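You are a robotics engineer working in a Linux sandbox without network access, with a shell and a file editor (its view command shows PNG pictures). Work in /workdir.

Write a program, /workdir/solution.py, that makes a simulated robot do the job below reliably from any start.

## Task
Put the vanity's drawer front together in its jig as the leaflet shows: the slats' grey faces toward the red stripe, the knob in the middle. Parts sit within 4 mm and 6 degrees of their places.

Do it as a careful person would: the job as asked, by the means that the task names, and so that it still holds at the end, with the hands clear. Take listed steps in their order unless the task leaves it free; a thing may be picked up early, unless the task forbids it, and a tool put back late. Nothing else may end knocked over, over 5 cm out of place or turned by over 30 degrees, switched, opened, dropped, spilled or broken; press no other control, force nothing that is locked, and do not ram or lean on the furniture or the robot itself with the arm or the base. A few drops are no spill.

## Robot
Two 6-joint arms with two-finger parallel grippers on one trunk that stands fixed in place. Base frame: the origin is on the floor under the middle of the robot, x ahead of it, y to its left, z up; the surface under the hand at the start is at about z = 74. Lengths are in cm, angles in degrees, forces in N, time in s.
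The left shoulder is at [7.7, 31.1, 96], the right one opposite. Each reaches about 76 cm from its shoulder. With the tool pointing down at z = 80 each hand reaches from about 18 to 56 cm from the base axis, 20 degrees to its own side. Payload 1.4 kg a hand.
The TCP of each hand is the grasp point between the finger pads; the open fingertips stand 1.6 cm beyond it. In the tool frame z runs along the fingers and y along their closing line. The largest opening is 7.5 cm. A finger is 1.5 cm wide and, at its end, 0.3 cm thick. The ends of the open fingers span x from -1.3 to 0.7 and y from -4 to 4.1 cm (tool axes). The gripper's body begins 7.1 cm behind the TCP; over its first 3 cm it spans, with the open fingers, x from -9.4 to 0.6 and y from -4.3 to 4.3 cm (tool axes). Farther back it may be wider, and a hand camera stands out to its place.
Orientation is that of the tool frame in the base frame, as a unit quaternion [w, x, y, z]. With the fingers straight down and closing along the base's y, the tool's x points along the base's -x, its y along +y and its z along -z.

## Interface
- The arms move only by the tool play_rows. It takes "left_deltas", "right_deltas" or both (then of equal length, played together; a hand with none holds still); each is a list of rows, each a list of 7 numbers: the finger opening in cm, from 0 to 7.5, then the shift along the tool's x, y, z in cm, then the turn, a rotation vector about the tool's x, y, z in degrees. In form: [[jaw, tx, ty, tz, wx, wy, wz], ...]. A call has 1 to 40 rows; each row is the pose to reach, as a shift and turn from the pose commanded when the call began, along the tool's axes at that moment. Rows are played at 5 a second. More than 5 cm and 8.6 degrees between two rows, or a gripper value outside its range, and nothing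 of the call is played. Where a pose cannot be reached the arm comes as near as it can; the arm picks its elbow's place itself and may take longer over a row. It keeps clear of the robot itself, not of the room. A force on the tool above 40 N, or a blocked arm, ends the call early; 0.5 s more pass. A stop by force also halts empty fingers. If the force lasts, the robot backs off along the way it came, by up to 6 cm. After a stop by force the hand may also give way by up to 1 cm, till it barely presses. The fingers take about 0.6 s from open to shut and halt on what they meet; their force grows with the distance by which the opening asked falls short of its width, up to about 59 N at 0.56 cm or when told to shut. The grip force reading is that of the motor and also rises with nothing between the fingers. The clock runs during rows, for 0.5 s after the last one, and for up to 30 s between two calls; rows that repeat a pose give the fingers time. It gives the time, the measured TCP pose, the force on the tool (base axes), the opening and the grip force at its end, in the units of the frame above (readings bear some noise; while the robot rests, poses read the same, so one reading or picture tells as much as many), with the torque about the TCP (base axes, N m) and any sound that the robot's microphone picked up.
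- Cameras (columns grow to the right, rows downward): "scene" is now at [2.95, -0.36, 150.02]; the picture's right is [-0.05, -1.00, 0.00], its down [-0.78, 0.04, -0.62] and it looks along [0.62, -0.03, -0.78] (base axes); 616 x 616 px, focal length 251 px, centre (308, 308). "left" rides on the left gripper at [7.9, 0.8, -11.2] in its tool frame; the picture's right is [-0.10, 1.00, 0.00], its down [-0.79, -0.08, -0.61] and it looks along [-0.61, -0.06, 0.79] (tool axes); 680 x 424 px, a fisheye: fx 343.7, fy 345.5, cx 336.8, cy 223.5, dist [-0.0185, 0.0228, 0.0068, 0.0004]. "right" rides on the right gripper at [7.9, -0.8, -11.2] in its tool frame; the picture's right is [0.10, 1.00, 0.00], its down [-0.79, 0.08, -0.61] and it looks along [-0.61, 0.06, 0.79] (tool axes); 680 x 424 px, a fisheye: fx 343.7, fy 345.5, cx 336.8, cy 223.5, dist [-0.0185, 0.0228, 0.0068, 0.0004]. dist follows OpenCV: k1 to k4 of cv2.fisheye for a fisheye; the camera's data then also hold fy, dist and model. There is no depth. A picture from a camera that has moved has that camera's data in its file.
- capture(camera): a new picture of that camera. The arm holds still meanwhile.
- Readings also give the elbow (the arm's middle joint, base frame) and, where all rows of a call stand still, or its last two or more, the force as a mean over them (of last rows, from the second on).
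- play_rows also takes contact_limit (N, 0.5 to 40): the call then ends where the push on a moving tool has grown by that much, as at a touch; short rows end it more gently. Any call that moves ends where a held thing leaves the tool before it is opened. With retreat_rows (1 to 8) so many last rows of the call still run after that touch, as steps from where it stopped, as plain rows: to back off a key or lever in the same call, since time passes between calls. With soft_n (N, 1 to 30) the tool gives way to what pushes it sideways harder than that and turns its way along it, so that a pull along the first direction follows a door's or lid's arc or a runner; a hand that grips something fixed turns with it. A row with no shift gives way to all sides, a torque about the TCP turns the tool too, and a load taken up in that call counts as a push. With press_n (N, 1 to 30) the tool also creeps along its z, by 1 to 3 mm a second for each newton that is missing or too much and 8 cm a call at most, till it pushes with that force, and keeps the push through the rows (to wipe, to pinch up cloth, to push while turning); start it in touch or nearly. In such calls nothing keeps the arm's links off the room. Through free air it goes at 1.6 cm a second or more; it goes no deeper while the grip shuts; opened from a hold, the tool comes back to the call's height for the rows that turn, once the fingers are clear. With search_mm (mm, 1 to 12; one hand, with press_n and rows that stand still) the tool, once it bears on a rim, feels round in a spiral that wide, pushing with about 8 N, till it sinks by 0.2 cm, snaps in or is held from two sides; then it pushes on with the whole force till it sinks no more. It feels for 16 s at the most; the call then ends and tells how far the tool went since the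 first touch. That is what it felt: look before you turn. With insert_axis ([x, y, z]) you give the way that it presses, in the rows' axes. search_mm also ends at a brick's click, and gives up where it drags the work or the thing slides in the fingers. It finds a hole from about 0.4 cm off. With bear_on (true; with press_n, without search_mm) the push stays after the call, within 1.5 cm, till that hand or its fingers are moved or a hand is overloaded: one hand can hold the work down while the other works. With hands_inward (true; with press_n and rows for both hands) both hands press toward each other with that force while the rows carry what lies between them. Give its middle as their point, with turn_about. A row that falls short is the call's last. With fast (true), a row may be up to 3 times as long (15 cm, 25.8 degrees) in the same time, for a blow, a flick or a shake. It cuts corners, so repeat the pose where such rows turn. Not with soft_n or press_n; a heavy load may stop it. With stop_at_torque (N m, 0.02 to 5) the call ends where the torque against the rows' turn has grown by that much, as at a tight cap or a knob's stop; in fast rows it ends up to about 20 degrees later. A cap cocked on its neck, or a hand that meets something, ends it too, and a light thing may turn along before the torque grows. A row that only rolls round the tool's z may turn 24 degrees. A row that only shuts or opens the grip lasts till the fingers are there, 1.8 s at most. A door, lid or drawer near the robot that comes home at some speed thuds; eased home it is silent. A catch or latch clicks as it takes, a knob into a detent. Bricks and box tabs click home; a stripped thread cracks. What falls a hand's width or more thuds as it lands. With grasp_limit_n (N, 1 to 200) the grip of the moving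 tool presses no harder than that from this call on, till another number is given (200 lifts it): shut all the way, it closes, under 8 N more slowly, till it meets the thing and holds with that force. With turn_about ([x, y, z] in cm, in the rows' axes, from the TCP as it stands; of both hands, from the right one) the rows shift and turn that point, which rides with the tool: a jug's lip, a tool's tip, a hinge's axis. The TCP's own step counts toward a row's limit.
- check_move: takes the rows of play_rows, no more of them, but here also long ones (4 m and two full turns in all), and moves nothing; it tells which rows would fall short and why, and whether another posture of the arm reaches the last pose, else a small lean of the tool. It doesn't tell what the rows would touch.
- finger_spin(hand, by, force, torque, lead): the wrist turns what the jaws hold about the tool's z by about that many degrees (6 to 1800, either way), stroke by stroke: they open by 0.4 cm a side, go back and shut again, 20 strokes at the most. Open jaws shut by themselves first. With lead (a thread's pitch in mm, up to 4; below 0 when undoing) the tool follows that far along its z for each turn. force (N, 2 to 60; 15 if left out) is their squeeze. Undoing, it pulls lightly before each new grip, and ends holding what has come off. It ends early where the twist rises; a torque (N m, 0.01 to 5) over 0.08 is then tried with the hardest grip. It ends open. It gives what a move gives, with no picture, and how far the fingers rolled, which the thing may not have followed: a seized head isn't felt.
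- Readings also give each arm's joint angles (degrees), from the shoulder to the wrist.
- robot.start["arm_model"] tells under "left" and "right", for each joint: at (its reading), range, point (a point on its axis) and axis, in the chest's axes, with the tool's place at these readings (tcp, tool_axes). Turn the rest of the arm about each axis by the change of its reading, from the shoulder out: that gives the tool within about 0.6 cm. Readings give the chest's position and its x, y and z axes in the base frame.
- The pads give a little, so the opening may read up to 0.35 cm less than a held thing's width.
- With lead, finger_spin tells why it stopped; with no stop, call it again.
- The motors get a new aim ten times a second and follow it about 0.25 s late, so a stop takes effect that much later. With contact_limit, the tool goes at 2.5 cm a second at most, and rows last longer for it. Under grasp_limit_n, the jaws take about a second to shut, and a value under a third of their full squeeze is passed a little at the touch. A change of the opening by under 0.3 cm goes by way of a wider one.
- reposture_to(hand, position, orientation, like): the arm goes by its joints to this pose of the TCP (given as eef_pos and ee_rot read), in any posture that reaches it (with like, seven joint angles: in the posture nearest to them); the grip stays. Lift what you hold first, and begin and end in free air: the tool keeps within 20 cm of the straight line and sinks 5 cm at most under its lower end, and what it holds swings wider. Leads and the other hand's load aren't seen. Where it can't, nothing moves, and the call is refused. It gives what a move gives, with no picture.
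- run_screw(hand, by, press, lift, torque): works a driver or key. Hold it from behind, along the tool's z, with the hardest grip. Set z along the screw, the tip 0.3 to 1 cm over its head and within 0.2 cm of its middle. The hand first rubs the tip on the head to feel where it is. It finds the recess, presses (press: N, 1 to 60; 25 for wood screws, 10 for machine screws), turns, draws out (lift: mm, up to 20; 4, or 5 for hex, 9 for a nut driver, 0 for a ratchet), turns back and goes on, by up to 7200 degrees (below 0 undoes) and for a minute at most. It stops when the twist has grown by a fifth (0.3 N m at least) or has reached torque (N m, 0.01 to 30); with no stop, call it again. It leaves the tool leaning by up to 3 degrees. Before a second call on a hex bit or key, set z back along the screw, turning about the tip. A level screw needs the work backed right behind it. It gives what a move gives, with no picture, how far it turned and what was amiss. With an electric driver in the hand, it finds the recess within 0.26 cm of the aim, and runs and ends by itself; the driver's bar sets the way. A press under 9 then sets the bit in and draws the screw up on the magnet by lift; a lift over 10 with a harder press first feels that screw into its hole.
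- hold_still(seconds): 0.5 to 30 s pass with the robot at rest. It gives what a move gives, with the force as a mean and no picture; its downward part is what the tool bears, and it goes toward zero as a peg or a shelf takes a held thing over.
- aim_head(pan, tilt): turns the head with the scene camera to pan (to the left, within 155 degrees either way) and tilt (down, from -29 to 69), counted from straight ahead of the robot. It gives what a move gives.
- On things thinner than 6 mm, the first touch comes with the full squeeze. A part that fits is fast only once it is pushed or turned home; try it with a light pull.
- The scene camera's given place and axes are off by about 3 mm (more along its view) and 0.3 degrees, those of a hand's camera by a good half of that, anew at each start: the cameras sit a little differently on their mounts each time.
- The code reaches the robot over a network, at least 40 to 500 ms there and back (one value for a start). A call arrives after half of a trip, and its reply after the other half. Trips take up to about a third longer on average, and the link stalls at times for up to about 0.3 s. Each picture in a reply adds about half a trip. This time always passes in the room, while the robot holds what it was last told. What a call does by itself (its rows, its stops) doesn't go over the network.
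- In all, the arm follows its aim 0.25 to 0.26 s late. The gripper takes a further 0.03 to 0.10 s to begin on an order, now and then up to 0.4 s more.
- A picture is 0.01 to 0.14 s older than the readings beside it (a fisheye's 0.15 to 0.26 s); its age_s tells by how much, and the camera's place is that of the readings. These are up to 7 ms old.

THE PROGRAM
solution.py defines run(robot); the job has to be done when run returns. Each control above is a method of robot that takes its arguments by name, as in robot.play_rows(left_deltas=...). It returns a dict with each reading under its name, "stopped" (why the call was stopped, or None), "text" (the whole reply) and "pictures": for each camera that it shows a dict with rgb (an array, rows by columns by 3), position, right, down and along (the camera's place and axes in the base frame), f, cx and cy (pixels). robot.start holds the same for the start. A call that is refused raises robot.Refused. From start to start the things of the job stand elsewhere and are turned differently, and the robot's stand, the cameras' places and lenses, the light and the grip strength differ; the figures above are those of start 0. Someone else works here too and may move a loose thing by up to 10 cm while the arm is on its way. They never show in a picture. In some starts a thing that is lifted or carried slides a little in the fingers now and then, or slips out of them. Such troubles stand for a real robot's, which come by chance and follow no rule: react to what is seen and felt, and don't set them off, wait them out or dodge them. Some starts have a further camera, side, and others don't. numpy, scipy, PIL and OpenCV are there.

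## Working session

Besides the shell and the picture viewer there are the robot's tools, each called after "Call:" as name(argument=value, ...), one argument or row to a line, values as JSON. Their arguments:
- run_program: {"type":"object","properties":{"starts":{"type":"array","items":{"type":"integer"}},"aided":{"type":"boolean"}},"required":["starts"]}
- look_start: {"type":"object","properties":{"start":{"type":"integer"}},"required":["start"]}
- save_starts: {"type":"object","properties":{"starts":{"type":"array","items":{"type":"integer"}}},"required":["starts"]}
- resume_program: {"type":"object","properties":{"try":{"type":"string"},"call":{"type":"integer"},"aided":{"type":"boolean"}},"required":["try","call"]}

Start 0 reads:
t: 0.0
left_eef_pos: [25.58, 46.72, 97.82]
left_ee_rot: [-0.007, -0.001, 1.0, 0.007]
left_wrist_force: [-0.6, 0.6, -0.5]
left_torque: [-0.01, 0.02, 0.0]
left_width: 7.5
left_finger_force: 0.0
left_joint angles: [-34.3, 4.5, 0.0, 100.4, 75.2, 91.1, -34.2]
left_elbow: [9.36, 32.37, 121.91]
right_eef_pos: [26.76, -46.03, 97.9]
right_ee_rot: [0.002, 0.001, 1.0, -0.005]
right_wrist_force: [-0.5, -0.1, 0.0]
right_torque: [0.0, -0.03, -0.01]
right_width: 7.5
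right_finger_force: 0.0
right_joint angles: [-32.3, 5.2, 0.0, 99.4, 75.0, 90.4, -32.2]
right_elbow: [9.5, -32.27, 122.28]
chest position: [0.0, -0.02, 96.0]
chest axes: [[1.0, 0.0004, 0.0], [-0.0004, 1.0, 0.0], [0.0, 0.0, 1.0]]
head pan, tilt: [-2.8, 51.5]
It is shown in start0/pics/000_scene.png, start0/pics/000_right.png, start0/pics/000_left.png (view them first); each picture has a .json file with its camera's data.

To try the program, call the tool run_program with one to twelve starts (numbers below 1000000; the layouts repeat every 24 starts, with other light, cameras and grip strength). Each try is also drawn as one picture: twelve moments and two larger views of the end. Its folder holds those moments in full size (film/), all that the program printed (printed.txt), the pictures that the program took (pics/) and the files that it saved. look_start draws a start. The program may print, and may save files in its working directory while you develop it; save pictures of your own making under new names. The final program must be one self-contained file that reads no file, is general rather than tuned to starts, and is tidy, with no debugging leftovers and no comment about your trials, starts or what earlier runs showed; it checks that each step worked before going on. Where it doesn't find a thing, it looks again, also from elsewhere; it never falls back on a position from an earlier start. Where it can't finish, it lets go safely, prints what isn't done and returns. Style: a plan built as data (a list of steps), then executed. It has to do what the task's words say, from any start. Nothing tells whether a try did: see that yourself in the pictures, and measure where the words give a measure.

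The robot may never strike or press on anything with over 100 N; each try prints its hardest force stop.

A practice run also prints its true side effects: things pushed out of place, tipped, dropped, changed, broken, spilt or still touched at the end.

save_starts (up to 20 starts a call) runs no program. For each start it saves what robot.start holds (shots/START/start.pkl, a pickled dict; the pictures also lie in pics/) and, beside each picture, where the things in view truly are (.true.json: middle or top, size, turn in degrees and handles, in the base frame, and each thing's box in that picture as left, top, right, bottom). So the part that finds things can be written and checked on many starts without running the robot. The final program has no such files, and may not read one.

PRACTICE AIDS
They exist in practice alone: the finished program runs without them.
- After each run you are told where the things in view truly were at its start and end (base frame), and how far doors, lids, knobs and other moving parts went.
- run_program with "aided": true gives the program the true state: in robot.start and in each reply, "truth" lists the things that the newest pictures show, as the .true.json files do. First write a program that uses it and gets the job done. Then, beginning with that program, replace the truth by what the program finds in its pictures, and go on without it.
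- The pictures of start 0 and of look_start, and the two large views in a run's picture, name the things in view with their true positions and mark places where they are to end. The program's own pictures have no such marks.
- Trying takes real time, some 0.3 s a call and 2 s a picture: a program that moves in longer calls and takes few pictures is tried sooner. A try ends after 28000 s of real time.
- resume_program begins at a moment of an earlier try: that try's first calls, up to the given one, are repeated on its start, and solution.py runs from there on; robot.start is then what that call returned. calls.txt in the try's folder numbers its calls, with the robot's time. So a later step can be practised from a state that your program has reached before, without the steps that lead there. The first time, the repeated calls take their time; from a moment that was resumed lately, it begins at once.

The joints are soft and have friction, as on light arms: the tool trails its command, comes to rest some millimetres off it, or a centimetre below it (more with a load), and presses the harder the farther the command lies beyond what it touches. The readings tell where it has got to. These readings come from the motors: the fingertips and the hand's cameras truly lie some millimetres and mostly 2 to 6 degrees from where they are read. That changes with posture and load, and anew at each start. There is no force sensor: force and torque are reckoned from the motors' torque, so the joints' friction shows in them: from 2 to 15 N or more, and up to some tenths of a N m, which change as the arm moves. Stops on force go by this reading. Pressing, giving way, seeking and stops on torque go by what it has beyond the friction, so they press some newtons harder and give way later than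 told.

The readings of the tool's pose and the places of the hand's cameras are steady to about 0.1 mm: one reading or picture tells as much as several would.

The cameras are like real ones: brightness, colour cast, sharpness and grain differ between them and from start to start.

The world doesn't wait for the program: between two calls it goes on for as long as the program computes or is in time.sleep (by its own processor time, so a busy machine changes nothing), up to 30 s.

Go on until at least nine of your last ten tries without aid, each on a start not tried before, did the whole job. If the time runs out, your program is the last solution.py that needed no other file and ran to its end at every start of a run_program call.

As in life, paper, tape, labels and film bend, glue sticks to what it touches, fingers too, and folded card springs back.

```bash
cd /workdir; ls -laR . | head -50; cat start0/pics/*.json; nproc; python3 -c "import cv2, scipy, numpy; print(cv2.__version__, scipy.__version__, numpy.__version__)"
```

```text
.:
total 16
drwxr-xr-x  4 agent agent 4096 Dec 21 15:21 .
drwxr-xr-x 22 root  root  4096 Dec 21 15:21 ..
drwxr-xr-x  2 agent agent 4096 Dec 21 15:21 pics
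drwxr-xr-x  3 agent agent 4096 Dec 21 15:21 start0

./pics:
total 8
drwxr-xr-x 2 agent agent 4096 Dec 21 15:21 .
drwxr-xr-x 4 agent agent 4096 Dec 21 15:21 ..

./start0:
total 12
drwxr-xr-x 3 agent agent 4096 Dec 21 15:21 .
drwxr-xr-x 4 agent agent 4096 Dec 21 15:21 ..
drwxr-xr-x 2 agent agent 4096 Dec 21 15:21 pics

./start0/pics:
total 1044
drwxr-xr-x 2 agent agent   4096 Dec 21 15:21 .
drwxr-xr-x 3 agent agent   4096 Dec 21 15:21 ..
-rw-r--r-- 1 agent agent    270 Jan  1  1970 000_left.json
-rw-r--r-- 1 agent agent 319044 Jan  1  1970 000_left.png
-rw-r--r-- 1 agent agent    268 Jan  1  1970 000_right.json
-rw-r--r-- 1 agent agent 310236 Jan  1  1970 000_right.png
-rw-r--r-- 1 agent agent    195 Jan  1  1970 000_scene.json
-rw-r--r-- 1 agent agent 414790 Jan  1  1970 000_scene.png
{"position": [17.78, 47.32, 109.2], "right": [0.095, 0.9954, 0.0122], "down": [0.796, -0.0833, 0.5996], "along": [0.5978, -0.0472, -0.8002], "f": 343.7, "cx": 336.8, "cy": 223.5, "fy": 345.5, "dist": [-0.0185, 0.0228, 0.0068, 0.0004], "model": "fisheye", "age_s": 0.177}{"position": [18.9, -46.6, 109.1], "right": [-0.0971, 0.9952, -0.0121], "down": [0.7856, 0.0841, 0.613], "along": [0.6111, 0.05, -0.7899], "f": 343.7, "cx": 336.8, "cy": 223.5, "fy": 345.5, "dist": [-0.0185, 0.0228, 0.0068, 0.0004], "model": "fisheye", "age_s": 0.245}{"position": [2.95, -0.36, 150.02], "right": [-0.0478, -0.9989, 0.0], "down": [-0.7813, 0.0374, -0.623], "along": [0.6223, -0.0298, -0.7822], "f": 251.2, "cx": 308.0, "cy": 308.0, "age_s": 0.055}2
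4.12.0 1.16.1 2.3.5
```

View /workdir/start0/pics/000_scene.png

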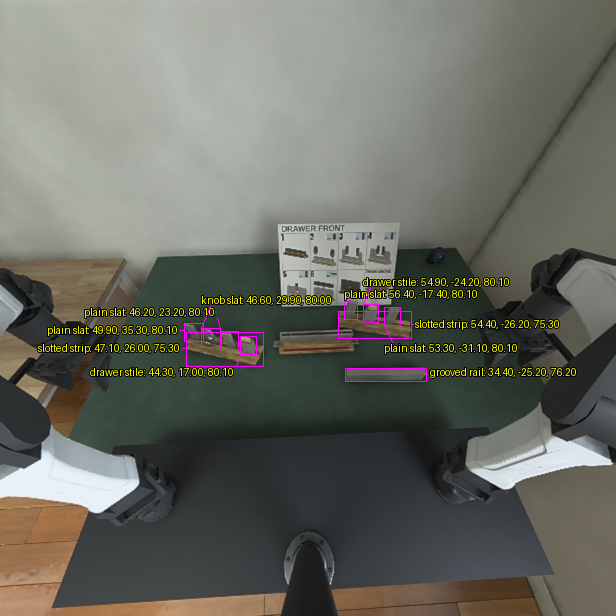

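View /workdir/start0/pics/000_right.png

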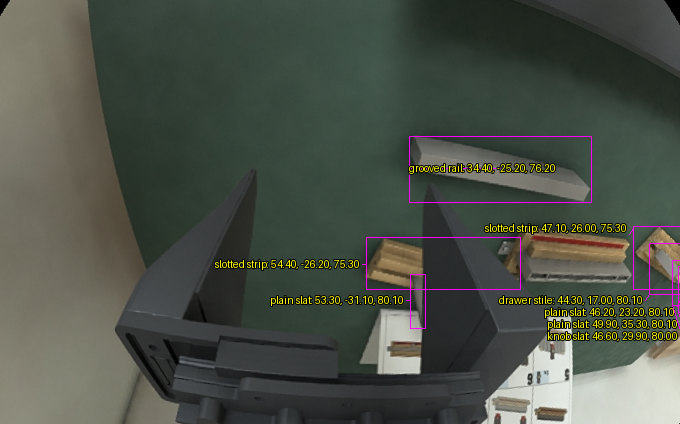

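View /workdir/start0/pics/000_left.png

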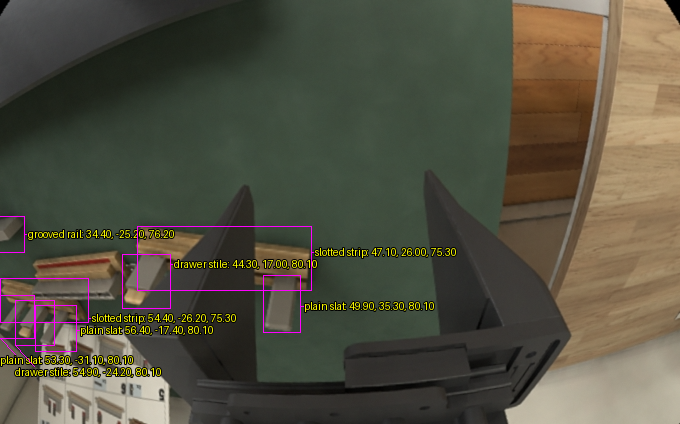

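Call:
save_starts(
  starts=[0,1,2,3,4,5,6,7,8,9,10,11],
)

```text
shots/0: start.pkl, pics/000_scene.true.json, pics/000_right.true.json, pics/000_left.true.json
shots/1: start.pkl, pics/000_scene.true.json, pics/000_right.true.json, pics/000_left.true.json, pics/000_side.true.json
shots/2: start.pkl, pics/000_scene.true.json, pics/000_right.true.json, pics/000_left.true.json
shots/3: start.pkl, pics/000_scene.true.json, pics/000_right.true.json, pics/000_left.true.json
shots/4: start.pkl, pics/000_scene.true.json, pics/000_right.true.json, pics/000_left.true.json
shots/5: start.pkl, pics/000_scene.true.json, pics/000_right.true.json, pics/000_left.true.json
shots/6: start.pkl, pics/000_scene.true.json, pics/000_right.true.json, pics/000_left.true.json
shots/7: start.pkl, pics/000_scene.true.json, pics/000_right.true.json, pics/000_left.true.json
shots/8: start.pkl, pics/000_scene.true.json, pics/000_right.true.json, pics/000_left.true.json
shots/9: start.pkl, pics/000_scene.true.json, pics/000_right.true.json, pics/000_left.true.json
shots/10: start.pkl, pics/000_scene.true.json, pics/000_right.true.json, pics/000_left.true.json
shots/11: start.pkl, pics/000_scene.true.json, pics/000_right.true.json, pics/000_left.true.json
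```

```bash
cd /workdir; ls -R shots | head -40; cat shots/0/pics/*scene*.true.json; python3 -c "
import pickle
d=pickle.load(open('shots/0/start.pkl','rb'))
for k,v in d.items():
    if k!='pictures': print(k,':',v)
for k,v in d['pictures'].items(): print(k,{a:(b if a!='rgb' else b.shape) for a,b in v.items()})
"
```

```text
shots:
0
1
10
11
2
3
4
5
6
7
8
9

shots/0:
pics
start.pkl

shots/0/pics:
000_left.json
000_left.png
000_left.true.json
000_right.json
000_right.png
000_right.true.json
000_scene.json
000_scene.png
000_scene.true.json

shots/1:
pics
start.pkl

shots/1/pics:
000_left.json
000_left.png
000_left.true.json
000_right.json
000_right.png
000_right.true.json
{"time_s": 0.0, "things": [{"name": "drawer stile", "centre": [44.3, 17.0, 80.1], "size": [3.8, 2.0, 9.8], "yaw": -107.0, "tilt": 0, "foot_top_z": [75.2, 85.0], "box": [240, 336, 256, 354]}, {"name": "plain slat", "centre": [46.2, 23.2, 80.1], "size": [3.2, 0.8, 9.8], "yaw": -107.0, "tilt": 0, "foot_top_z": [75.2, 85.0], "box": [221, 331, 238, 349]}, {"name": "plain slat", "centre": [49.9, 35.3, 80.1], "size": [3.2, 0.8, 9.8], "yaw": -107.0, "tilt": 0, "foot_top_z": [75.2, 85.0], "box": [184, 323, 203, 341]}, {"name": "knob slat", "centre": [46.6, 29.9, 80.0], "size": [3.2, 3.6, 9.8], "yaw": -107.0, "tilt": 2, "foot_top_z": [75.1, 85.0], "box": [201, 328, 220, 347]}, {"name": "plain slat", "centre": [56.4, -17.4, 80.1], "size": [3.2, 0.8, 9.8], "yaw": -103.0, "tilt": 0, "foot_top_z": [75.2, 85.0], "box": [344, 301, 357, 319]}, {"name": "plain slat", "centre": [53.3, -31.1, 80.1], "size": [3.2, 0.8, 9.8], "yaw": -103.0, "tilt": 0, "foot_top_z": [75.2, 85.0], "box": [384, 307, 400, 325]}, {"name": "drawer stile", "centre": [54.9, -24.2, 80.1], "size": [3.8, 2.0, 9.8], "yaw": -103.0, "tilt": 0, "foot_top_z":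 [75.2, 85.0], "box": [363, 304, 378, 322]}, {"name": "grooved rail", "centre": [34.4, -25.2, 76.2], "size": [23.8, 2.0, 4.5], "yaw": -91.0, "tilt": 0, "foot_top_z": [74.0, 78.5], "box": [345, 368, 426, 381]}, {"name": "slotted strip", "centre": [47.1, 26.0, 75.3], "size": [25.0, 7.0, 2.6], "yaw": -107.0, "tilt": 0, "foot_top_z": [74.0, 76.6], "box": [186, 332, 263, 366]}, {"name": "slotted strip", "centre": [54.4, -26.2, 75.3], "size": [25.0, 7.0, 2.6], "yaw": -103.0, "tilt": 0, "foot_top_z": [74.0, 76.6], "box": [338, 311, 411, 338]}]}stopped : None
text : t: 0.0
left_eef_pos: [25.58, 46.72, 97.82]
left_ee_rot: [-0.007, -0.001, 1.0, 0.007]
left_wrist_force: [-0.6, 0.6, -0.5]
left_torque: [-0.01, 0.02, 0.0]
left_width: 7.5
left_finger_force: 0.0
left_joint angles: [-34.3, 4.5, 0.0, 100.4, 75.2, 91.1, -34.2]
left_elbow: [9.36, 32.37, 121.91]
right_eef_pos: [26.76, -46.03, 97.9]
right_ee_rot: [0.002, 0.001, 1.0, -0.005]
right_wrist_force: [-0.5, -0.1, 0.0]
right_torque: [0.0, -0.03, -0.01]
right_width: 7.5
right_finger_force: 0.0
right_joint angles: [-32.3, 5.2, 0.0, 99.4, 75.0, 90.4, -32.2]
right_elbow: [9.5, -32.27, 122.28]
chest position: [0.0, -0.02, 96.0]
chest axes: [[1.0, 0.0004, 0.0], [-0.0004, 1.0, 0.0], [0.0, 0.0, 1.0]]
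head pan, tilt: [-2.8, 51.5]
t : 0.0
left_eef_pos : [25.58, 46.72, 97.82]
left_ee_rot : [-0.007, -0.001, 1.0, 0.007]
left_wrist_force : [-0.6, 0.6, -0.5]
left_torque : [-0.01, 0.02, 0.0]
left_width : 7.5
left_finger_force : 0.0
left_joint angles : [-34.3, 4.5, 0.0, 100.4, 75.2, 91.1, -34.2]
left_elbow : [9.36, 32.37, 121.91]
right_eef_pos : [26.76, -46.03, 97.9]
right_ee_rot : [0.002, 0.001, 1.0, -0.005]
right_wrist_force : [-0.5, -0.1, 0.0]
right_torque : [0.0, -0.03, -0.01]
right_width : 7.5
right_finger_force : 0.0
right_joint angles : [-32.3, 5.2, 0.0, 99.4, 75.0, 90.4, -32.2]
right_elbow : [9.5, -32.27, 122.28]
chest position : [0.0, -0.02, 96.0]
chest axes : [[1.0, 0.0004, 0.0], [-0.0004, 1.0, 0.0], [0.0, 0.0, 1.0]]
head pan, tilt : [-2.8, 51.5]
arm_model : {'left': {'at': [-34.26, 4.52, 0.0, 100.43, 75.2, 91.13, -34.18], 'range': [[-148.0, 173.0], [-88.0, 118.0], [0.0, 0.0], [2.0, 175.0], [-88.0, 88.0], [2.0, 178.0], [-118.0, 118.0]], 'point': [[6.0, 30.0, -4.09], [7.65, 31.12, 0.0], [7.65, 31.12, 0.0], [9.37, 32.3, 26.32], [30.22, 46.49, 25.79], [33.46, 48.71, 18.38], [30.15, 46.54, 14.86]], 'axis': [[0.0, 0.0, -1.0], [-0.5629, 0.8265, 0.0], [0.0, 0.0, 0.0], [-0.5629, 0.8265, 0.0], [-0.5629, 0.8265, 0.0], [0.8265, 0.5629, -0.0027], [0.0134, -0.0148, 0.9998]], 'slides': [False, False, False, False, False, False, False], 'tcp': [25.58, 46.72, 1.82], 'tool_axes': [[-0.9999, -0.0015, 0.0134], [-0.0013, 0.9999, 0.0148], [-0.0134, 0.0148, -0.9998]]}, 'right': {'at': [-32.28, 5.2, 0.0, 99.35, 74.95, 90.45, -32.19], 'range': [[-148.0, 173.0], [-88.0, 118.0], [0.0, 0.0], [2.0, 175.0], [-88.0, 88.0], [2.0, 178.0], [-118.0, 118.0]], 'point': [[6.0, -30.0, -4.09], [7.69, -31.07, 0.0], [7.69, -31.07, 0.0], [9.71, -32.34, 26.29], [31.04, -45.81, 25.94], [34.43, -47.96, 18.58],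 [31.1, -45.89, 15.02]], 'axis': [[0.0, 0.0, 1.0], [0.5341, 0.8454, 0.0], [0.0, 0.0, 0.0], [0.5341, 0.8454, 0.0], [0.5341, 0.8454, 0.0], [-0.8454, 0.5341, -0.0087], [0.0032, -0.0112, -0.9999]], 'slides': [False, False, False, False, False, False, False], 'tcp': [26.74, -46.03, 1.9], 'tool_axes': [[-1.0, 0.0016, -0.0032], [0.0016, 0.9999, -0.0112], [0.0032, -0.0112, -0.9999]]}}
scene {'position': array([  2.95,  -0.36, 150.02]), 'right': array([-0.0478, -0.9989,  0.    ]), 'down': array([-0.7813,  0.0374, -0.623 ]), 'along': array([ 0.6223, -0.0298, -0.7822]), 'f': 251.2, 'cx': 308.0, 'cy': 308.0, 'age_s': 0.055, 'rgb': (616, 616, 3)}
right {'position': array([ 18.9, -46.6, 109.1]), 'right': array([-0.0971,  0.9952, -0.0121]), 'down': array([0.7856, 0.0841, 0.613 ]), 'along': array([ 0.6111,  0.05  , -0.7899]), 'f': 343.7, 'cx': 336.8, 'cy': 223.5, 'fy': 345.5, 'dist': array([-0.0185,  0.0228,  0.0068,  0.0004]), 'model': 'fisheye', 'age_s': 0.245, 'rgb': (424, 680, 3)}
left {'position': array([ 17.78,  47.32, 109.2 ]), 'right': array([0.095 , 0.9954, 0.0122]), 'down': array([ 0.796 , -0.0833,  0.5996]), 'along': array([ 0.5978, -0.0472, -0.8002]), 'f': 343.7, 'cx': 336.8, 'cy': 223.5, 'fy': 345.5, 'dist': array([-0.0185,  0.0228,  0.0068,  0.0004]), 'model': 'fisheye', 'age_s': 0.177, 'rgb': (424, 680, 3)}
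```

```bash
cd /workdir; mkdir -p v; python3 -c "
from PIL import Image
im=Image.open('shots/0/pics/000_scene.png')
im.crop((170,210,450,400)).resize((1400,950),Image.LANCZOS).save('v/a.png')
W=Image.new('RGB',(1600,1200))
for i in range(12):
    im=Image.open(f'shots/{i}/pics/000_scene.png').crop((108,170,508,470))
    W.paste(im,((i%4)*400,(i//4)*300))
W.crop((0,0,1600,900)).save('v/b.png')
"
python3 -c "
import json
for i in range(12):
    print(i)
    for t in json.load(open(f'shots/{i}/pics/000_scene.true.json'))['things']: print('   ',t['name'],t['centre'],t['size'],t['yaw'],t['tilt'])
"
```

```text
0
    drawer stile [44.3, 17.0, 80.1] [3.8, 2.0, 9.8] -107.0 0
    plain slat [46.2, 23.2, 80.1] [3.2, 0.8, 9.8] -107.0 0
    plain slat [49.9, 35.3, 80.1] [3.2, 0.8, 9.8] -107.0 0
    knob slat [46.6, 29.9, 80.0] [3.2, 3.6, 9.8] -107.0 2
    plain slat [56.4, -17.4, 80.1] [3.2, 0.8, 9.8] -103.0 0
    plain slat [53.3, -31.1, 80.1] [3.2, 0.8, 9.8] -103.0 0
    drawer stile [54.9, -24.2, 80.1] [3.8, 2.0, 9.8] -103.0 0
    grooved rail [34.4, -25.2, 76.2] [23.8, 2.0, 4.5] -91.0 0
    slotted strip [47.1, 26.0, 75.3] [25.0, 7.0, 2.6] -107.0 0
    slotted strip [54.4, -26.2, 75.3] [25.0, 7.0, 2.6] -103.0 0
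1
    drawer stile [42.6, 12.8, 80.1] [3.8, 2.0, 9.8] -115.0 0
    plain slat [45.4, 18.7, 80.1] [3.2, 0.8, 9.8] -115.0 0
    plain slat [50.8, 30.2, 80.1] [3.2, 0.8, 9.8] -115.0 0
    knob slat [46.7, 25.3, 80.0] [3.2, 3.6, 9.8] -115.0 2
    plain slat [55.4, -28.8, 80.1] [3.2, 0.8, 9.8] -97.0 0
    plain slat [53.7, -42.7, 80.1] [3.2, 0.8, 9.8] -97.0 0
    drawer stile [54.5, -35.7, 80.1] [3.8, 2.0, 9.8] -97.0 0
    grooved rail [40.2, -29.5, 76.2] [23.8, 2.0, 4.5] -97.0 0
    slotted strip [46.7, 21.4, 75.3] [25.0, 7.0, 2.6] -115.0 0
    slotted strip [54.3, -37.7, 75.3] [25.0, 7.0, 2.6] -97.0 0
2
    drawer stile [42.9, 20.4, 80.1] [3.8, 2.0, 9.8] -95.0 0
    plain slat [43.4, 26.9, 80.1] [3.2, 0.8, 9.8] -95.0 0
    plain slat [44.5, 39.5, 80.1] [3.2, 0.8, 9.8] -95.0 0
    knob slat [42.4, 33.5, 80.0] [3.2, 3.6, 9.8] -95.0 2
    plain slat [63.4, -27.1, 80.1] [3.2, 0.8, 9.8] -89.0 0
    plain slat [63.5, -41.1, 80.1] [3.2, 0.8, 9.8] -89.0 0
    drawer stile [63.4, -34.1, 80.1] [3.8, 2.0, 9.8] -89.0 0
    grooved rail [43.5, -31.0, 76.2] [23.8, 2.0, 4.5] -93.0 0
    slotted strip [43.7, 29.9, 75.3] [25.0, 7.0, 2.6] -95.0 0
3
    drawer stile [54.5, 21.1, 80.1] [3.8, 2.0, 9.8] -89.0 0
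    plain slat [54.5, 27.6, 80.1] [3.2, 0.8, 9.8] -89.0 0
    plain slat [54.3, 40.3, 80.1] [3.2, 0.8, 9.8] -89.0 0
    knob slat [52.8, 34.1, 80.0] [3.2, 3.6, 9.8] -89.0 2
    plain slat [58.4, -21.4, 80.1] [3.2, 0.8, 9.8] -81.0 0
    plain slat [60.7, -35.2, 80.1] [3.2, 0.8, 9.8] -81.0 0
    drawer stile [59.5, -28.3, 80.1] [3.8, 2.0, 9.8] -81.0 0
    grooved rail [33.1, -23.0, 76.2] [23.8, 2.0, 4.5] -105.0 0
    slotted strip [54.4, 30.6, 75.3] [25.0, 7.0, 2.6] -89.0 0
4
    drawer stile [41.9, 18.9, 80.1] [3.8, 2.0, 9.8] -102.0 0
    plain slat [43.2, 25.2, 80.1] [3.2, 0.8, 9.8] -102.0 0
    plain slat [45.8, 37.7, 80.1] [3.2, 0.8, 9.8] -102.0 0
    knob slat [43.0, 31.9, 80.0] [3.2, 3.6, 9.8] -102.0 2
    plain slat [52.9, -31.6, 80.1] [3.2, 0.8, 9.8] -63.0 0
    plain slat [59.3, -44.0, 80.1] [3.2, 0.8, 9.8] -63.0 0
    drawer stile [56.1, -37.8, 80.1] [3.8, 2.0, 9.8] -63.0 0
    grooved rail [37.1, -31.0, 76.2] [23.8, 2.0, 4.5] -66.0 0
    slotted strip [43.8, 28.2, 75.3] [25.0, 7.0, 2.6] -102.0 0
    slotted strip [57.0, -39.5, 75.3] [25.0, 7.0, 2.6] -63.0 0
5
    drawer stile [37.9, 11.4, 80.1] [3.8, 2.0, 9.8] -114.0 0
    plain slat [40.6, 17.3, 80.1] [3.2, 0.8, 9.8] -114.0 0
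    plain slat [45.7, 28.9, 80.1] [3.2, 0.8, 9.8] -114.0 0
    knob slat [41.8, 23.9, 80.0] [3.2, 3.6, 9.8] -114.0 2
    plain slat [56.6, -25.6, 80.1] [3.2, 0.8, 9.8] -71.0 0
    plain slat [61.2, -38.8, 80.1] [3.2, 0.8, 9.8] -71.0 0
    drawer stile [58.9, -32.2, 80.1] [3.8, 2.0, 9.8] -71.0 0
    grooved rail [36.5, -35.0, 76.2] [23.8, 2.0, 4.5] -122.0 0
    slotted strip [41.8, 20.1, 75.3] [25.0, 7.0, 2.6] -114.0 0
    slotted strip [59.6, -34.1, 75.3] [25.0, 7.0, 2.6] -71.0 0
6
    drawer stile [48.7, 18.0, 80.1] [3.8, 2.0, 9.8] -109.0 0
    plain slat [50.7, 24.2, 80.1] [3.2, 0.8, 9.8] -109.0 0
    plain slat [54.8, 36.2, 80.1] [3.2, 0.8, 9.8] -109.0 0
    knob slat [51.3, 30.9, 80.0] [3.2, 3.6, 9.8] -109.0 2
    plain slat [58.2, -25.5, 80.1] [3.2, 0.8, 9.8] -105.0 0
    plain slat [54.5, -39.0, 80.1] [3.2, 0.8, 9.8] -105.0 0
    drawer stile [56.4, -32.2, 80.1] [3.8, 2.0, 9.8] -105.0 0
    grooved rail [32.0, -26.9, 76.2] [23.8, 2.0, 4.5] -91.0 0
    slotted strip [55.8, -34.1, 75.3] [25.0, 7.0, 2.6] -105.0 0
    slotted strip [51.7, 27.0, 75.3] [25.0, 7.0, 2.6] -109.0 0
7
    drawer stile [43.4, 16.0, 80.1] [3.8, 2.0, 9.8] -95.0 0
    plain slat [44.0, 22.5, 80.1] [3.2, 0.8, 9.8] -95.0 0
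    plain slat [45.1, 35.1, 80.1] [3.2, 0.8, 9.8] -95.0 0
    knob slat [43.0, 29.1, 80.0] [3.2, 3.6, 9.8] -95.0 2
    plain slat [51.4, -26.9, 80.1] [3.2, 0.8, 9.8] -83.0 0
    plain slat [53.1, -40.8, 80.1] [3.2, 0.8, 9.8] -83.0 0
    drawer stile [52.2, -33.9, 80.1] [3.8, 2.0, 9.8] -83.0 0
    grooved rail [37.9, -25.9, 76.2] [23.8, 2.0, 4.5] -90.0 0
    slotted strip [44.2, 25.5, 75.3] [25.0, 7.0, 2.6] -95.0 0
    slotted strip [52.5, -35.9, 75.3] [25.0, 7.0, 2.6] -83.0 0
8
    drawer stile [61.8, 7.1, 80.1] [3.8, 2.0, 9.8] -79.0 0
    plain slat [60.5, 13.5, 80.1] [3.2, 0.8, 9.8] -79.0 0
    plain slat [58.1, 26.0, 80.1] [3.2, 0.8, 9.8] -79.0 0
    knob slat [57.7, 19.6, 80.0] [3.2, 3.6, 9.8] -79.0 2
    plain slat [51.7, -29.8, 80.1] [3.2, 0.8, 9.8] -87.0 0
    plain slat [52.3, -43.7, 80.1] [3.2, 0.8, 9.8] -87.0 0
    drawer stile [52.0, -36.7, 80.1] [3.8, 2.0, 9.8] -87.0 0
    grooved rail [32.5, -34.7, 76.2] [23.8, 2.0, 4.5] -89.0 0
    slotted strip [52.1, -38.7, 75.3] [25.0, 7.0, 2.6] -87.0 0
9
    drawer stile [53.2, 12.5, 80.1] [3.8, 2.0, 9.8] -66.0 0
    plain slat [50.5, 18.4, 80.1] [3.2, 0.8, 9.8] -66.0 0
    plain slat [45.2, 30.0, 80.1] [3.2, 0.8, 9.8] -66.0 0
    knob slat [46.3, 23.7, 80.0] [3.2, 3.6, 9.8] -66.0 2
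    plain slat [56.8, -20.7, 80.1] [3.2, 0.8, 9.8] -94.0 0
    plain slat [55.9, -34.7, 80.1] [3.2, 0.8, 9.8] -94.0 0
    drawer stile [56.4, -27.7, 80.1] [3.8, 2.0, 9.8] -94.0 0
    grooved rail [40.3, -30.3, 76.2] [23.8, 2.0, 4.5] -76.0 0
    slotted strip [49.2, 21.1, 75.3] [25.0, 7.0, 2.6] -66.0 0
    slotted strip [56.3, -29.7, 75.3] [25.0, 7.0, 2.6] -94.0 0
10
    drawer stile [51.5, 14.9, 80.1] [3.8, 2.0, 9.8] -97.0 0
    plain slat [52.4, 21.4, 80.1] [3.2, 0.8, 9.8] -97.0 0
    plain slat [54.0, 34.0, 80.1] [3.2, 0.8, 9.8] -97.0 0
    knob slat [51.6, 28.0, 80.0] [3.2, 3.6, 9.8] -97.0 2
    plain slat [62.2, -15.8, 80.1] [3.2, 0.8, 9.8] -114.0 0
    plain slat [56.5, -28.6, 80.1] [3.2, 0.8, 9.8] -114.0 0
    drawer stile [59.4, -22.2, 80.1] [3.8, 2.0, 9.8] -114.0 0
    grooved rail [44.1, -28.4, 76.2] [23.8, 2.0, 4.5] -79.0 0
    slotted strip [52.8, 24.4, 75.3] [25.0, 7.0, 2.6] -97.0 0
    slotted strip [58.6, -24.0, 75.3] [25.0, 7.0, 2.6] -114.0 0
11
    drawer stile [58.4, 3.6, 80.1] [3.8, 2.0, 9.8] -68.0 0
    plain slat [56.0, 9.6, 80.1] [3.2, 0.8, 9.8] -68.0 0
    plain slat [51.3, 21.4, 80.1] [3.2, 0.8, 9.8] -68.0 0
    knob slat [52.1, 15.0, 80.0] [3.2, 3.6, 9.8] -68.0 2
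    plain slat [54.5, -26.1, 80.1] [3.2, 0.8, 9.8] -78.0 0
    plain slat [57.5, -39.8, 80.1] [3.2, 0.8, 9.8] -78.0 0
    drawer stile [56.0, -33.0, 80.1] [3.8, 2.0, 9.8] -78.0 0
    grooved rail [35.9, -31.1, 76.2] [23.8, 2.0, 4.5] -113.0 0
    slotted strip [56.4, -34.9, 75.3] [25.0, 7.0, 2.6] -78.0 0
```

View /workdir/v/a.png

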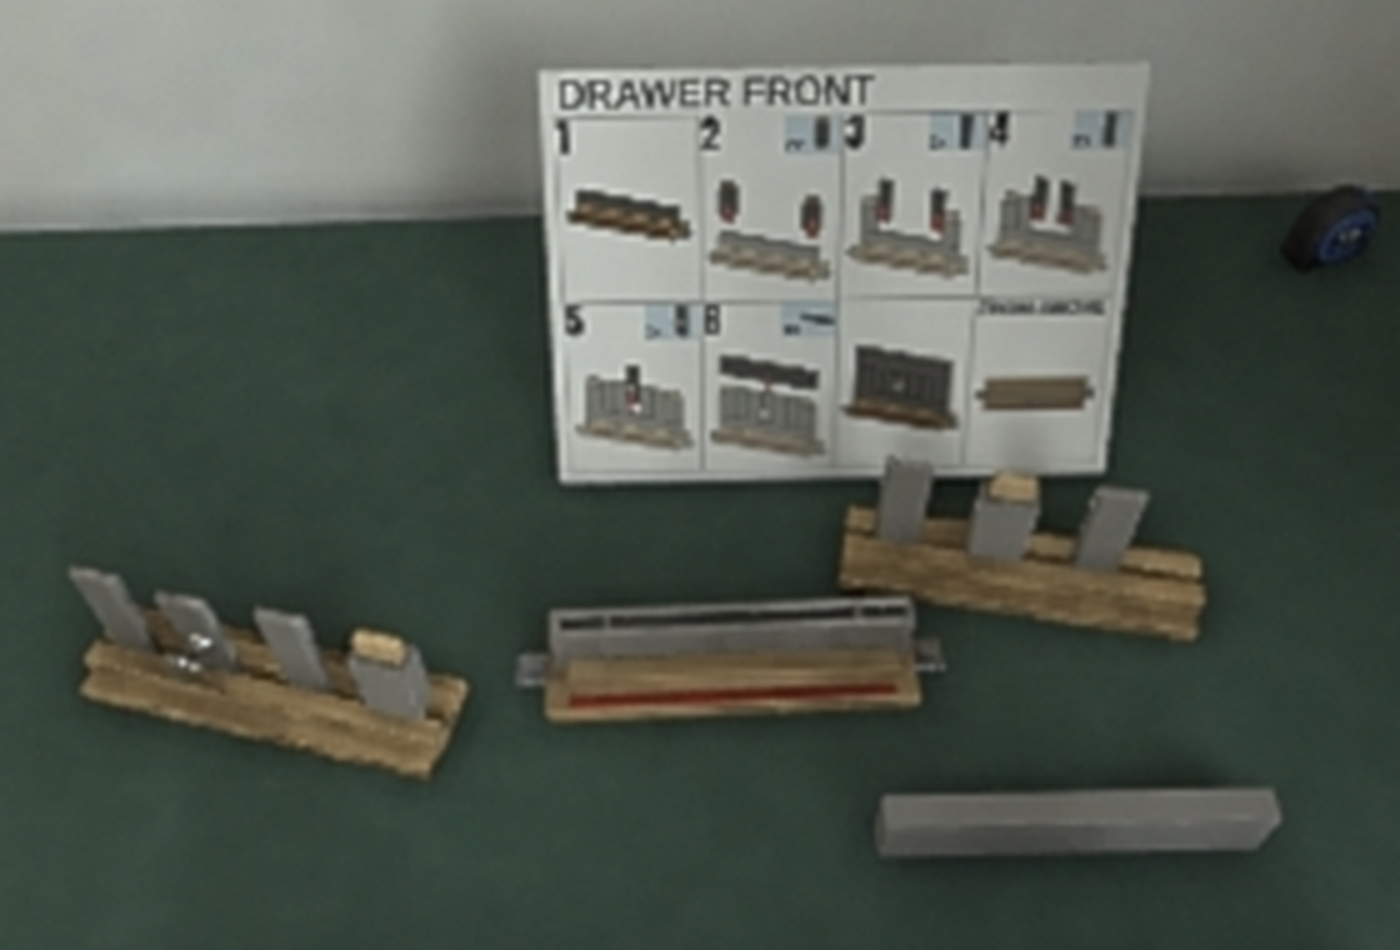

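View /workdir/v/b.png

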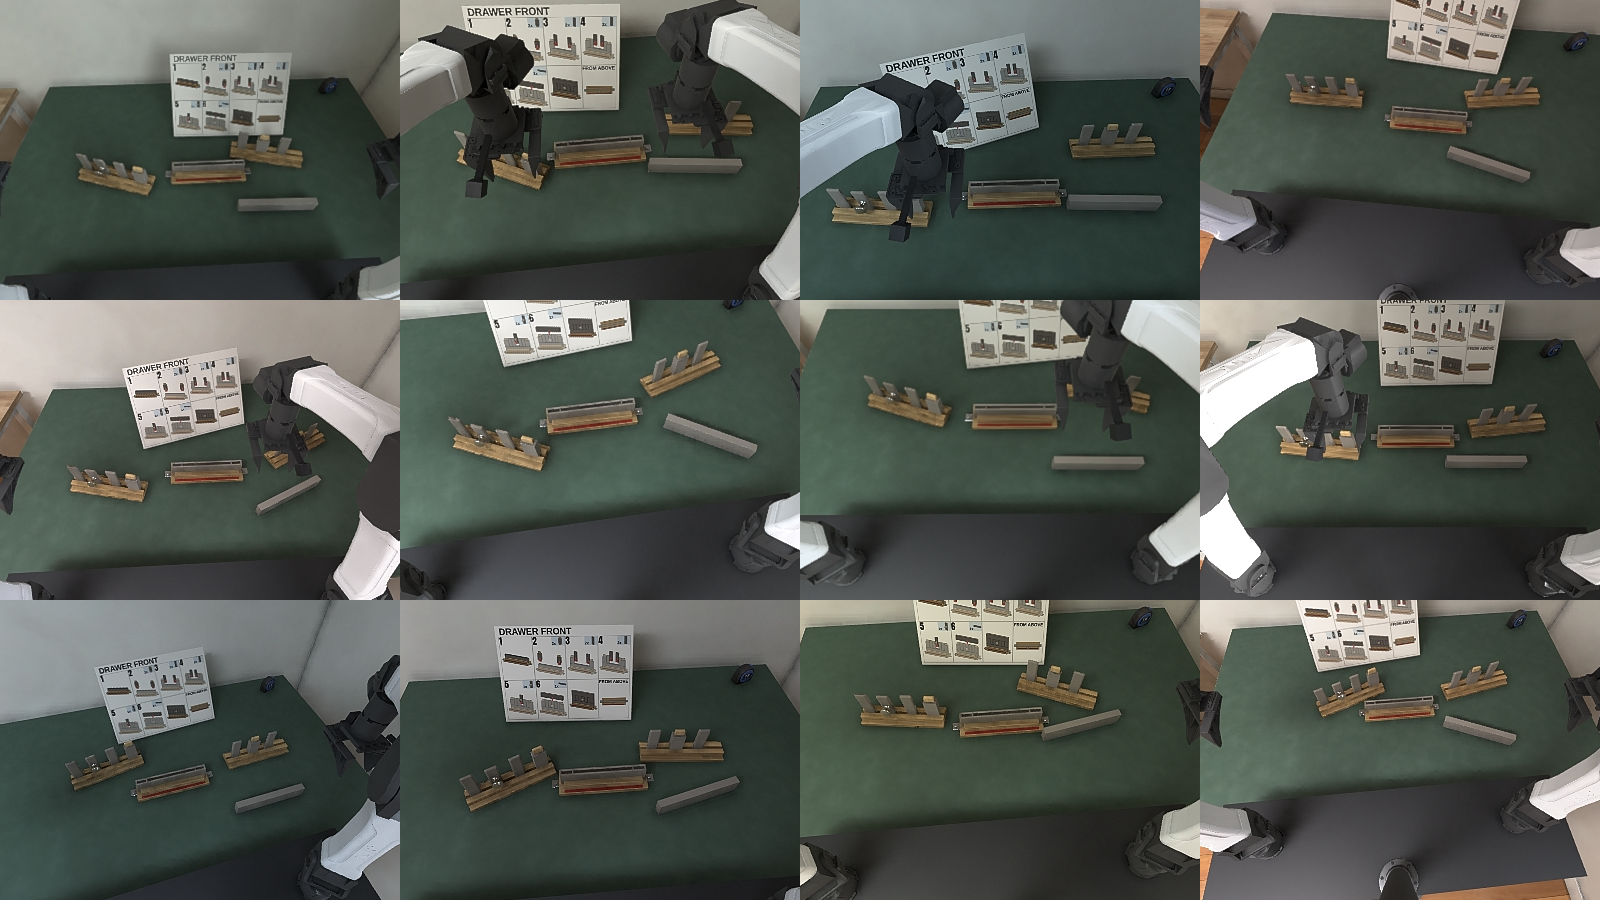

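Call:
save_starts(
  starts=[12,13,14,15,16,17,18,19,20,21,22,23],
)

```text
shots/12: start.pkl, pics/000_scene.true.json, pics/000_right.true.json, pics/000_left.true.json
shots/13: start.pkl, pics/000_scene.true.json, pics/000_right.true.json, pics/000_left.true.json
shots/14: start.pkl, pics/000_scene.true.json, pics/000_right.true.json, pics/000_left.true.json
shots/15: start.pkl, pics/000_scene.true.json, pics/000_right.true.json, pics/000_left.true.json
shots/16: start.pkl, pics/000_scene.true.json, pics/000_right.true.json, pics/000_left.true.json
shots/17: start.pkl, pics/000_scene.true.json, pics/000_right.true.json, pics/000_left.true.json, pics/000_side.true.json
shots/18: start.pkl, pics/000_scene.true.json, pics/000_right.true.json, pics/000_left.true.json
shots/19: start.pkl, pics/000_scene.true.json, pics/000_right.true.json, pics/000_left.true.json
shots/20: start.pkl, pics/000_scene.true.json, pics/000_right.true.json, pics/000_left.true.json, pics/000_side.true.json
shots/21: start.pkl, pics/000_scene.true.json, pics/000_right.true.json, pics/000_left.true.json
shots/22: start.pkl, pics/000_scene.true.json, pics/000_right.true.json, pics/000_left.true.json, pics/000_side.true.json
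shots/23: start.pkl, pics/000_scene.true.json, pics/000_right.true.json, pics/000_left.true.json
```

Call:
look_start(
  start=1,
)

```text
t: 0.0
left_eef_pos: [30.8, 12.72, 98.05]
left_ee_rot: [0.0, 0.001, 1.0, -0.004]
left_wrist_force: [0.3, -0.2, -0.6]
left_torque: [-0.01, -0.02, -0.01]
left_width: 7.48
left_finger_force: 0.1
left_joint angles: [30.5, 14.5, 0.0, 88.1, 77.2, 89.6, 30.3]
left_elbow: [13.32, 25.53, 121.69]
right_eef_pos: [33.93, -20.27, 97.96]
right_ee_rot: [0.002, 0.0, 1.0, 0.003]
right_wrist_force: [0.8, 0.1, -0.5]
right_torque: [0.01, 0.0, -0.02]
right_width: 7.49
right_finger_force: 0.1
right_joint angles: [16.6, 14.1, 0.0, 88.7, 76.9, 89.7, 16.6]
right_elbow: [14.37, -27.66, 121.59]
chest position: [-0.01, 0.03, 96.0]
chest axes: [[1.0, 0.0, 0.0], [0.0, 1.0, 0.0], [0.0, 0.0, 1.0]]
head pan, tilt: [-5.9, 55.8]
pictures: runs/003_start1/pics/000_scene.png, runs/003_start1/pics/000_right.png, runs/003_start1/pics/000_left.png, runs/003_start1/pics/000_side.png
```

```bash
cd /workdir; python3 -c "
from PIL import Image
W=Image.new('RGB',(1600,900))
for i in range(12):
    im=Image.open(f'shots/{i+12}/pics/000_scene.png').crop((108,170,508,470))
    W.paste(im,((i%4)*400,(i//4)*300))
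W.save('v/b.png')
W=Image.new('RGB',(1360,1300))
W.paste(Image.open('shots/1/pics/000_left.png'),(0,0))
W.paste(Image.open('shots/1/pics/000_right.png'),(680,0))
W.paste(Image.open('runs/003_start1/pics/000_side.png'),(0,424))
W.paste(Image.open('runs/003_start1/pics/000_scene.png'),(700,424))
W.crop((0,0,1360,1050)).save('v/a.png')
"
python3 -c "
import json,pickle
for i in range(24):
    d=pickle.load(open(f'shots/{i}/start.pkl','rb'))
    s=d['pictures']['scene']
    print(i,d['left_eef_pos'],d['right_eef_pos'],d['head pan, tilt'],s['position'],s['f'],s['rgb'].shape,d['pictures']['left']['f'],d['pictures']['left']['rgb'].shape, d['chest position'])
    T={}
    for c in ['scene','left','right']:
      for t in json.load(open(f'shots/{i}/pics/000_{c}.true.json'))['things']: T[(t['name'],tuple(t['centre']))]=t
    print('     ',[(t['name'][:7],t['centre'][:2],t['yaw']) for t in T.values() if t['name'] not in ('plain slat','drawer stile','knob slat')])
    L=[t['name'][0] for t in sorted(T.values(),key=lambda t:-t['centre'][1]) if t['name'] in ('plain slat','drawer stile','knob slat')]
    print('     ',L)
"
```

```text
0 [25.58, 46.72, 97.82] [26.76, -46.03, 97.9] [-2.8, 51.5] [  2.95  -0.36 150.02] 251.2 (616, 616, 3) 343.7 (424, 680, 3) [0.0, -0.02, 96.0]
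      [('grooved', [34.4, -25.2], -91.0), ('slotted', [47.1, 26.0], -107.0), ('slotted', [54.4, -26.2], -103.0)]
      ['p', 'k', 'p', 'd', 'p', 'd', 'p']
1 [30.8, 12.72, 98.05] [33.93, -20.27, 97.96] [-5.9, 55.8] [  2.49  -0.73 149.46] 309.5 (616, 616, 3) 343.7 (424, 680, 3) [-0.01, 0.03, 96.0]
      [('grooved', [40.2, -29.5], -97.0), ('slotted', [46.7, 21.4], -115.0), ('slotted', [54.3, -37.7], -97.0)]
      ['p', 'k', 'p', 'd', 'p', 'd', 'p']
2 [31.0, 12.11, 98.02] [25.84, -46.94, 98.08] [-1.6, 49.3] [  3.16  -0.21 150.31] 313.9 (616, 616, 3) 343.7 (424, 680, 3) [0.0, -0.0, 95.98]
      [('grooved', [43.5, -31.0], -93.0), ('slotted', [43.7, 29.9], -95.0)]
      ['p', 'k', 'p', 'd', 'p', 'd', 'p']
3 [25.96, 46.87, 101.78] [26.63, -45.84, 102.12] [5.3, 62.2] [  1.78   0.6  148.7 ] 259.6 (616, 616, 3) 343.7 (424, 680, 3) [0.03, -0.01, 96.0]
      [('grooved', [33.1, -23.0], -105.0), ('slotted', [54.4, 30.6], -89.0)]
      ['p', 'k', 'p', 'd', 'p', 'd', 'p']
4 [27.16, 44.74, 97.78] [34.27, -19.93, 97.99] [-2.5, 51.1] [  2.99  -0.34 150.06] 244.3 (616, 616, 3) 343.7 (424, 680, 3) [0.01, 0.0, 95.99]
      [('grooved', [37.1, -31.0], -66.0), ('slotted', [43.8, 28.2], -102.0), ('slotted', [57.0, -39.5], -63.0)]
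      ['p', 'k', 'p', 'd', 'p', 'd', 'p']
5 [27.31, 44.21, 97.15] [24.62, -48.32, 97.9] [-8.4, 61.9] [  1.78  -0.94 148.74] 307.2 (616, 616, 3) 343.7 (424, 680, 3) [0.01, 0.01, 95.99]
      [('grooved', [36.5, -35.0], -122.0), ('slotted', [41.8, 20.1], -114.0), ('slotted', [59.6, -34.1], -71.0)]
      ['p', 'k', 'p', 'd', 'p', 'd', 'p']
6 [26.6, 45.71, 102.52] [29.24, -16.14, 102.03] [-0.4, 62.3] [ 1.800e+00 -5.000e-02  1.487e+02] 290.0 (616, 616, 3) 343.7 (424, 680, 3) [-0.01, -0.0, 96.0]
      [('grooved', [32.0, -26.9], -91.0), ('slotted', [55.8, -34.1], -105.0), ('slotted', [51.7, 27.0], -109.0)]
      ['p', 'k', 'p', 'd', 'p', 'd', 'p']
7 [30.96, 12.78, 98.02] [25.09, -47.55, 97.88] [-0.1, 58.9] [ 2.1900e+00 -2.0000e-02  1.4909e+02] 263.0 (616, 616, 3) 343.7 (424, 680, 3) [0.01, -0.0, 96.01]
      [('grooved', [37.9, -25.9], -90.0), ('slotted', [44.2, 25.5], -95.0), ('slotted', [52.5, -35.9], -83.0)]
      ['p', 'k', 'p', 'd', 'p', 'd', 'p']
8 [28.03, 43.28, 97.72] [23.78, -48.89, 100.17] [-15.9, 48.9] [  2.89  -2.13 150.36] 244.0 (616, 616, 3) 343.7 (424, 680, 3) [-0.01, 0.01, 96.02]
      [('grooved', [32.5, -34.7], -89.0), ('slotted', [52.1, -38.7], -87.0)]
      ['p', 'k', 'p', 'd', 'p', 'd', 'p']
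9 [26.77, 45.35, 100.38] [25.47, -47.21, 97.9] [-4.4, 51.5] [  2.93  -0.58 150.01] 302.6 (616, 616, 3) 343.7 (424, 680, 3) [-0.01, 0.01, 95.98]
      [('grooved', [40.3, -30.3], -76.0), ('slotted', [49.2, 21.1], -66.0), ('slotted', [56.3, -29.7], -94.0)]
      ['p', 'k', 'p', 'd', 'p', 'd', 'p']
10 [26.04, 46.95, 102.37] [26.61, -46.09, 97.85] [-5.0, 60.9] [  1.94  -0.57 148.85] 286.4 (616, 616, 3) 343.7 (424, 680, 3) [0.01, 0.0, 96.0]
      [('grooved', [44.1, -28.4], -79.0), ('slotted', [52.8, 24.4], -97.0), ('slotted', [58.6, -24.0], -114.0)]
      ['p', 'k', 'p', 'd', 'p', 'd', 'p']
11 [28.26, 43.25, 97.86] [23.76, -49.31, 97.99] [-5.6, 64.7] [  1.48  -0.59 148.44] 234.4 (616, 616, 3) 343.7 (424, 680, 3) [-0.01, 0.02, 96.01]
      [('grooved', [35.9, -31.1], -113.0), ('slotted', [56.4, -34.9], -78.0)]
      ['p', 'k', 'p', 'd', 'p', 'd', 'p']
12 [27.11, 44.82, 97.85] [24.93, -47.71, 97.85] [-8.1, 60.6] [  1.93  -0.93 148.89] 287.0 (616, 616, 3) 343.7 (424, 680, 3) [0.01, 0.01, 95.99]
      [('grooved', [36.0, -33.1], -107.0), ('slotted', [57.0, -37.2], -78.0), ('slotted', [56.5, 24.8], -119.0)]
      ['p', 'k', 'p', 'd', 'p', 'd', 'p']
13 [25.94, 47.04, 97.91] [26.61, -45.92, 97.85] [-8.8, 59.6] [  2.03  -1.03 149.01] 315.6 (616, 616, 3) 343.7 (424, 680, 3) [-0.0, -0.02, 96.0]
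      [('grooved', [40.8, -39.3], -123.0), ('slotted', [53.0, 29.9], -109.0), ('slotted', [60.0, -29.7], -109.0)]
      ['p', 'k', 'p', 'd', 'p', 'd', 'p']
14 [27.01, 45.23, 100.62] [25.24, -47.18, 102.32] [-1.3, 68.1] [ 1.0800e+00 -1.3000e-01  1.4808e+02] 246.6 (616, 616, 3) 343.7 (424, 680, 3) [0.0, 0.01, 96.0]
      [('grooved', [35.4, -24.8], -80.0), ('slotted', [50.7, 28.6], -93.0), ('slotted', [57.5, -37.6], -124.0)]
      ['p', 'k', 'p', 'd', 'p', 'd', 'p']
15 [27.42, 44.12, 100.35] [24.56, -48.48, 100.18] [-11.0, 58.5] [  2.11  -1.31 149.13] 256.0 (616, 616, 3) 343.7 (424, 680, 3) [0.01, 0.0, 96.01]
      [('grooved', [41.5, -30.8], -91.0), ('slotted', [44.8, 19.1], -116.0), ('slotted', [57.5, -34.7], -107.0)]
      ['p', 'k', 'p', 'd', 'p', 'd', 'p']
16 [25.24, 47.23, 102.5] [26.96, -45.23, 97.86] [-4.3, 53.1] [  2.77  -0.56 149.8 ] 273.9 (616, 616, 3) 343.7 (424, 680, 3) [0.0, -0.01, 96.0]
      [('grooved', [35.3, -34.2], -123.0), ('slotted', [49.8, 29.7], -70.0)]
      ['p', 'k', 'p', 'd', 'p', 'd', 'p']
17 [30.35, 14.76, 100.22] [25.8, -47.24, 100.73] [-8.2, 49.6] [  3.06  -1.1  150.27] 288.9 (616, 616, 3) 343.7 (424, 680, 3) [-0.01, 0.01, 96.01]
      [('grooved', [34.3, -34.2], -113.0), ('slotted', [42.3, 23.9], -101.0), ('slotted', [54.9, -31.1], -102.0)]
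      ['p', 'k', 'p', 'd', 'p', 'd', 'p']
18 [27.04, 45.01, 97.84] [25.06, -47.9, 97.81] [-6.5, 47.5] [  3.27  -0.9  150.54] 297.9 (616, 616, 3) 343.7 (424, 680, 3) [-0.0, 0.0, 96.01]
      [('grooved', [41.6, -36.7], -73.0), ('slotted', [52.5, -37.1], -87.0), ('slotted', [57.5, 24.6], -68.0)]
      ['p', 'k', 'p', 'd', 'p', 'd', 'p']
19 [26.53, 46.21, 100.84] [25.89, -46.82, 97.79] [-2.4, 58.1] [  2.28  -0.28 149.18] 271.7 (616, 616, 3) 343.7 (424, 680, 3) [-0.01, 0.01, 95.99]
      [('grooved', [40.1, -30.1], -79.0), ('slotted', [46.9, 25.1], -67.0), ('slotted', [58.8, -30.4], -102.0)]
      ['p', 'k', 'p', 'd', 'p', 'd', 'p']
20 [26.5, 45.89, 100.28] [25.89, -46.9, 100.43] [-5.6, 47.8] [  3.27  -0.77 150.52] 253.9 (616, 616, 3) 343.7 (424, 680, 3) [0.01, 0.01, 96.0]
      [('grooved', [37.1, -35.5], -64.0), ('slotted', [44.6, 28.7], -105.0), ('slotted', [55.7, -34.4], -90.0)]
      ['p', 'k', 'p', 'd', 'p', 'd', 'p']
21 [31.01, 12.27, 98.04] [26.0, -46.62, 97.91] [-1.4, 54.4] [  2.67  -0.17 149.64] 280.4 (616, 616, 3) 343.7 (424, 680, 3) [0.01, -0.01, 95.99]
      [('grooved', [38.5, -28.4], -82.0), ('slotted', [42.1, 28.2], -68.0), ('leaflet', [70.2, 5.7], -111.0), ('slotted', [58.2, -32.0], -95.0)]
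      ['p', 'k', 'p', 'd', 'p', 'd', 'p']
22 [26.98, 45.66, 97.9] [25.48, -47.44, 98.1] [-3.4, 50.8] [  3.02  -0.45 150.11] 293.6 (616, 616, 3) 343.7 (424, 680, 3) [0.0, -0.01, 96.0]
      [('grooved', [34.3, -27.4], -94.0), ('slotted', [55.9, -32.7], -102.0), ('slotted', [53.8, 23.5], -82.0)]
      ['p', 'k', 'p', 'd', 'p', 'd', 'p']
23 [31.77, 10.46, 98.02] [26.41, -46.08, 102.01] [-8.2, 51.5] [  2.88  -1.08 150.01] 280.8 (616, 616, 3) 343.7 (424, 680, 3) [0.01, -0.01, 95.99]
      [('grooved', [44.7, -38.7], -61.0), ('slotted', [49.0, 21.5], -65.0)]
      ['p', 'k', 'p', 'd', 'p', 'd', 'p']
```

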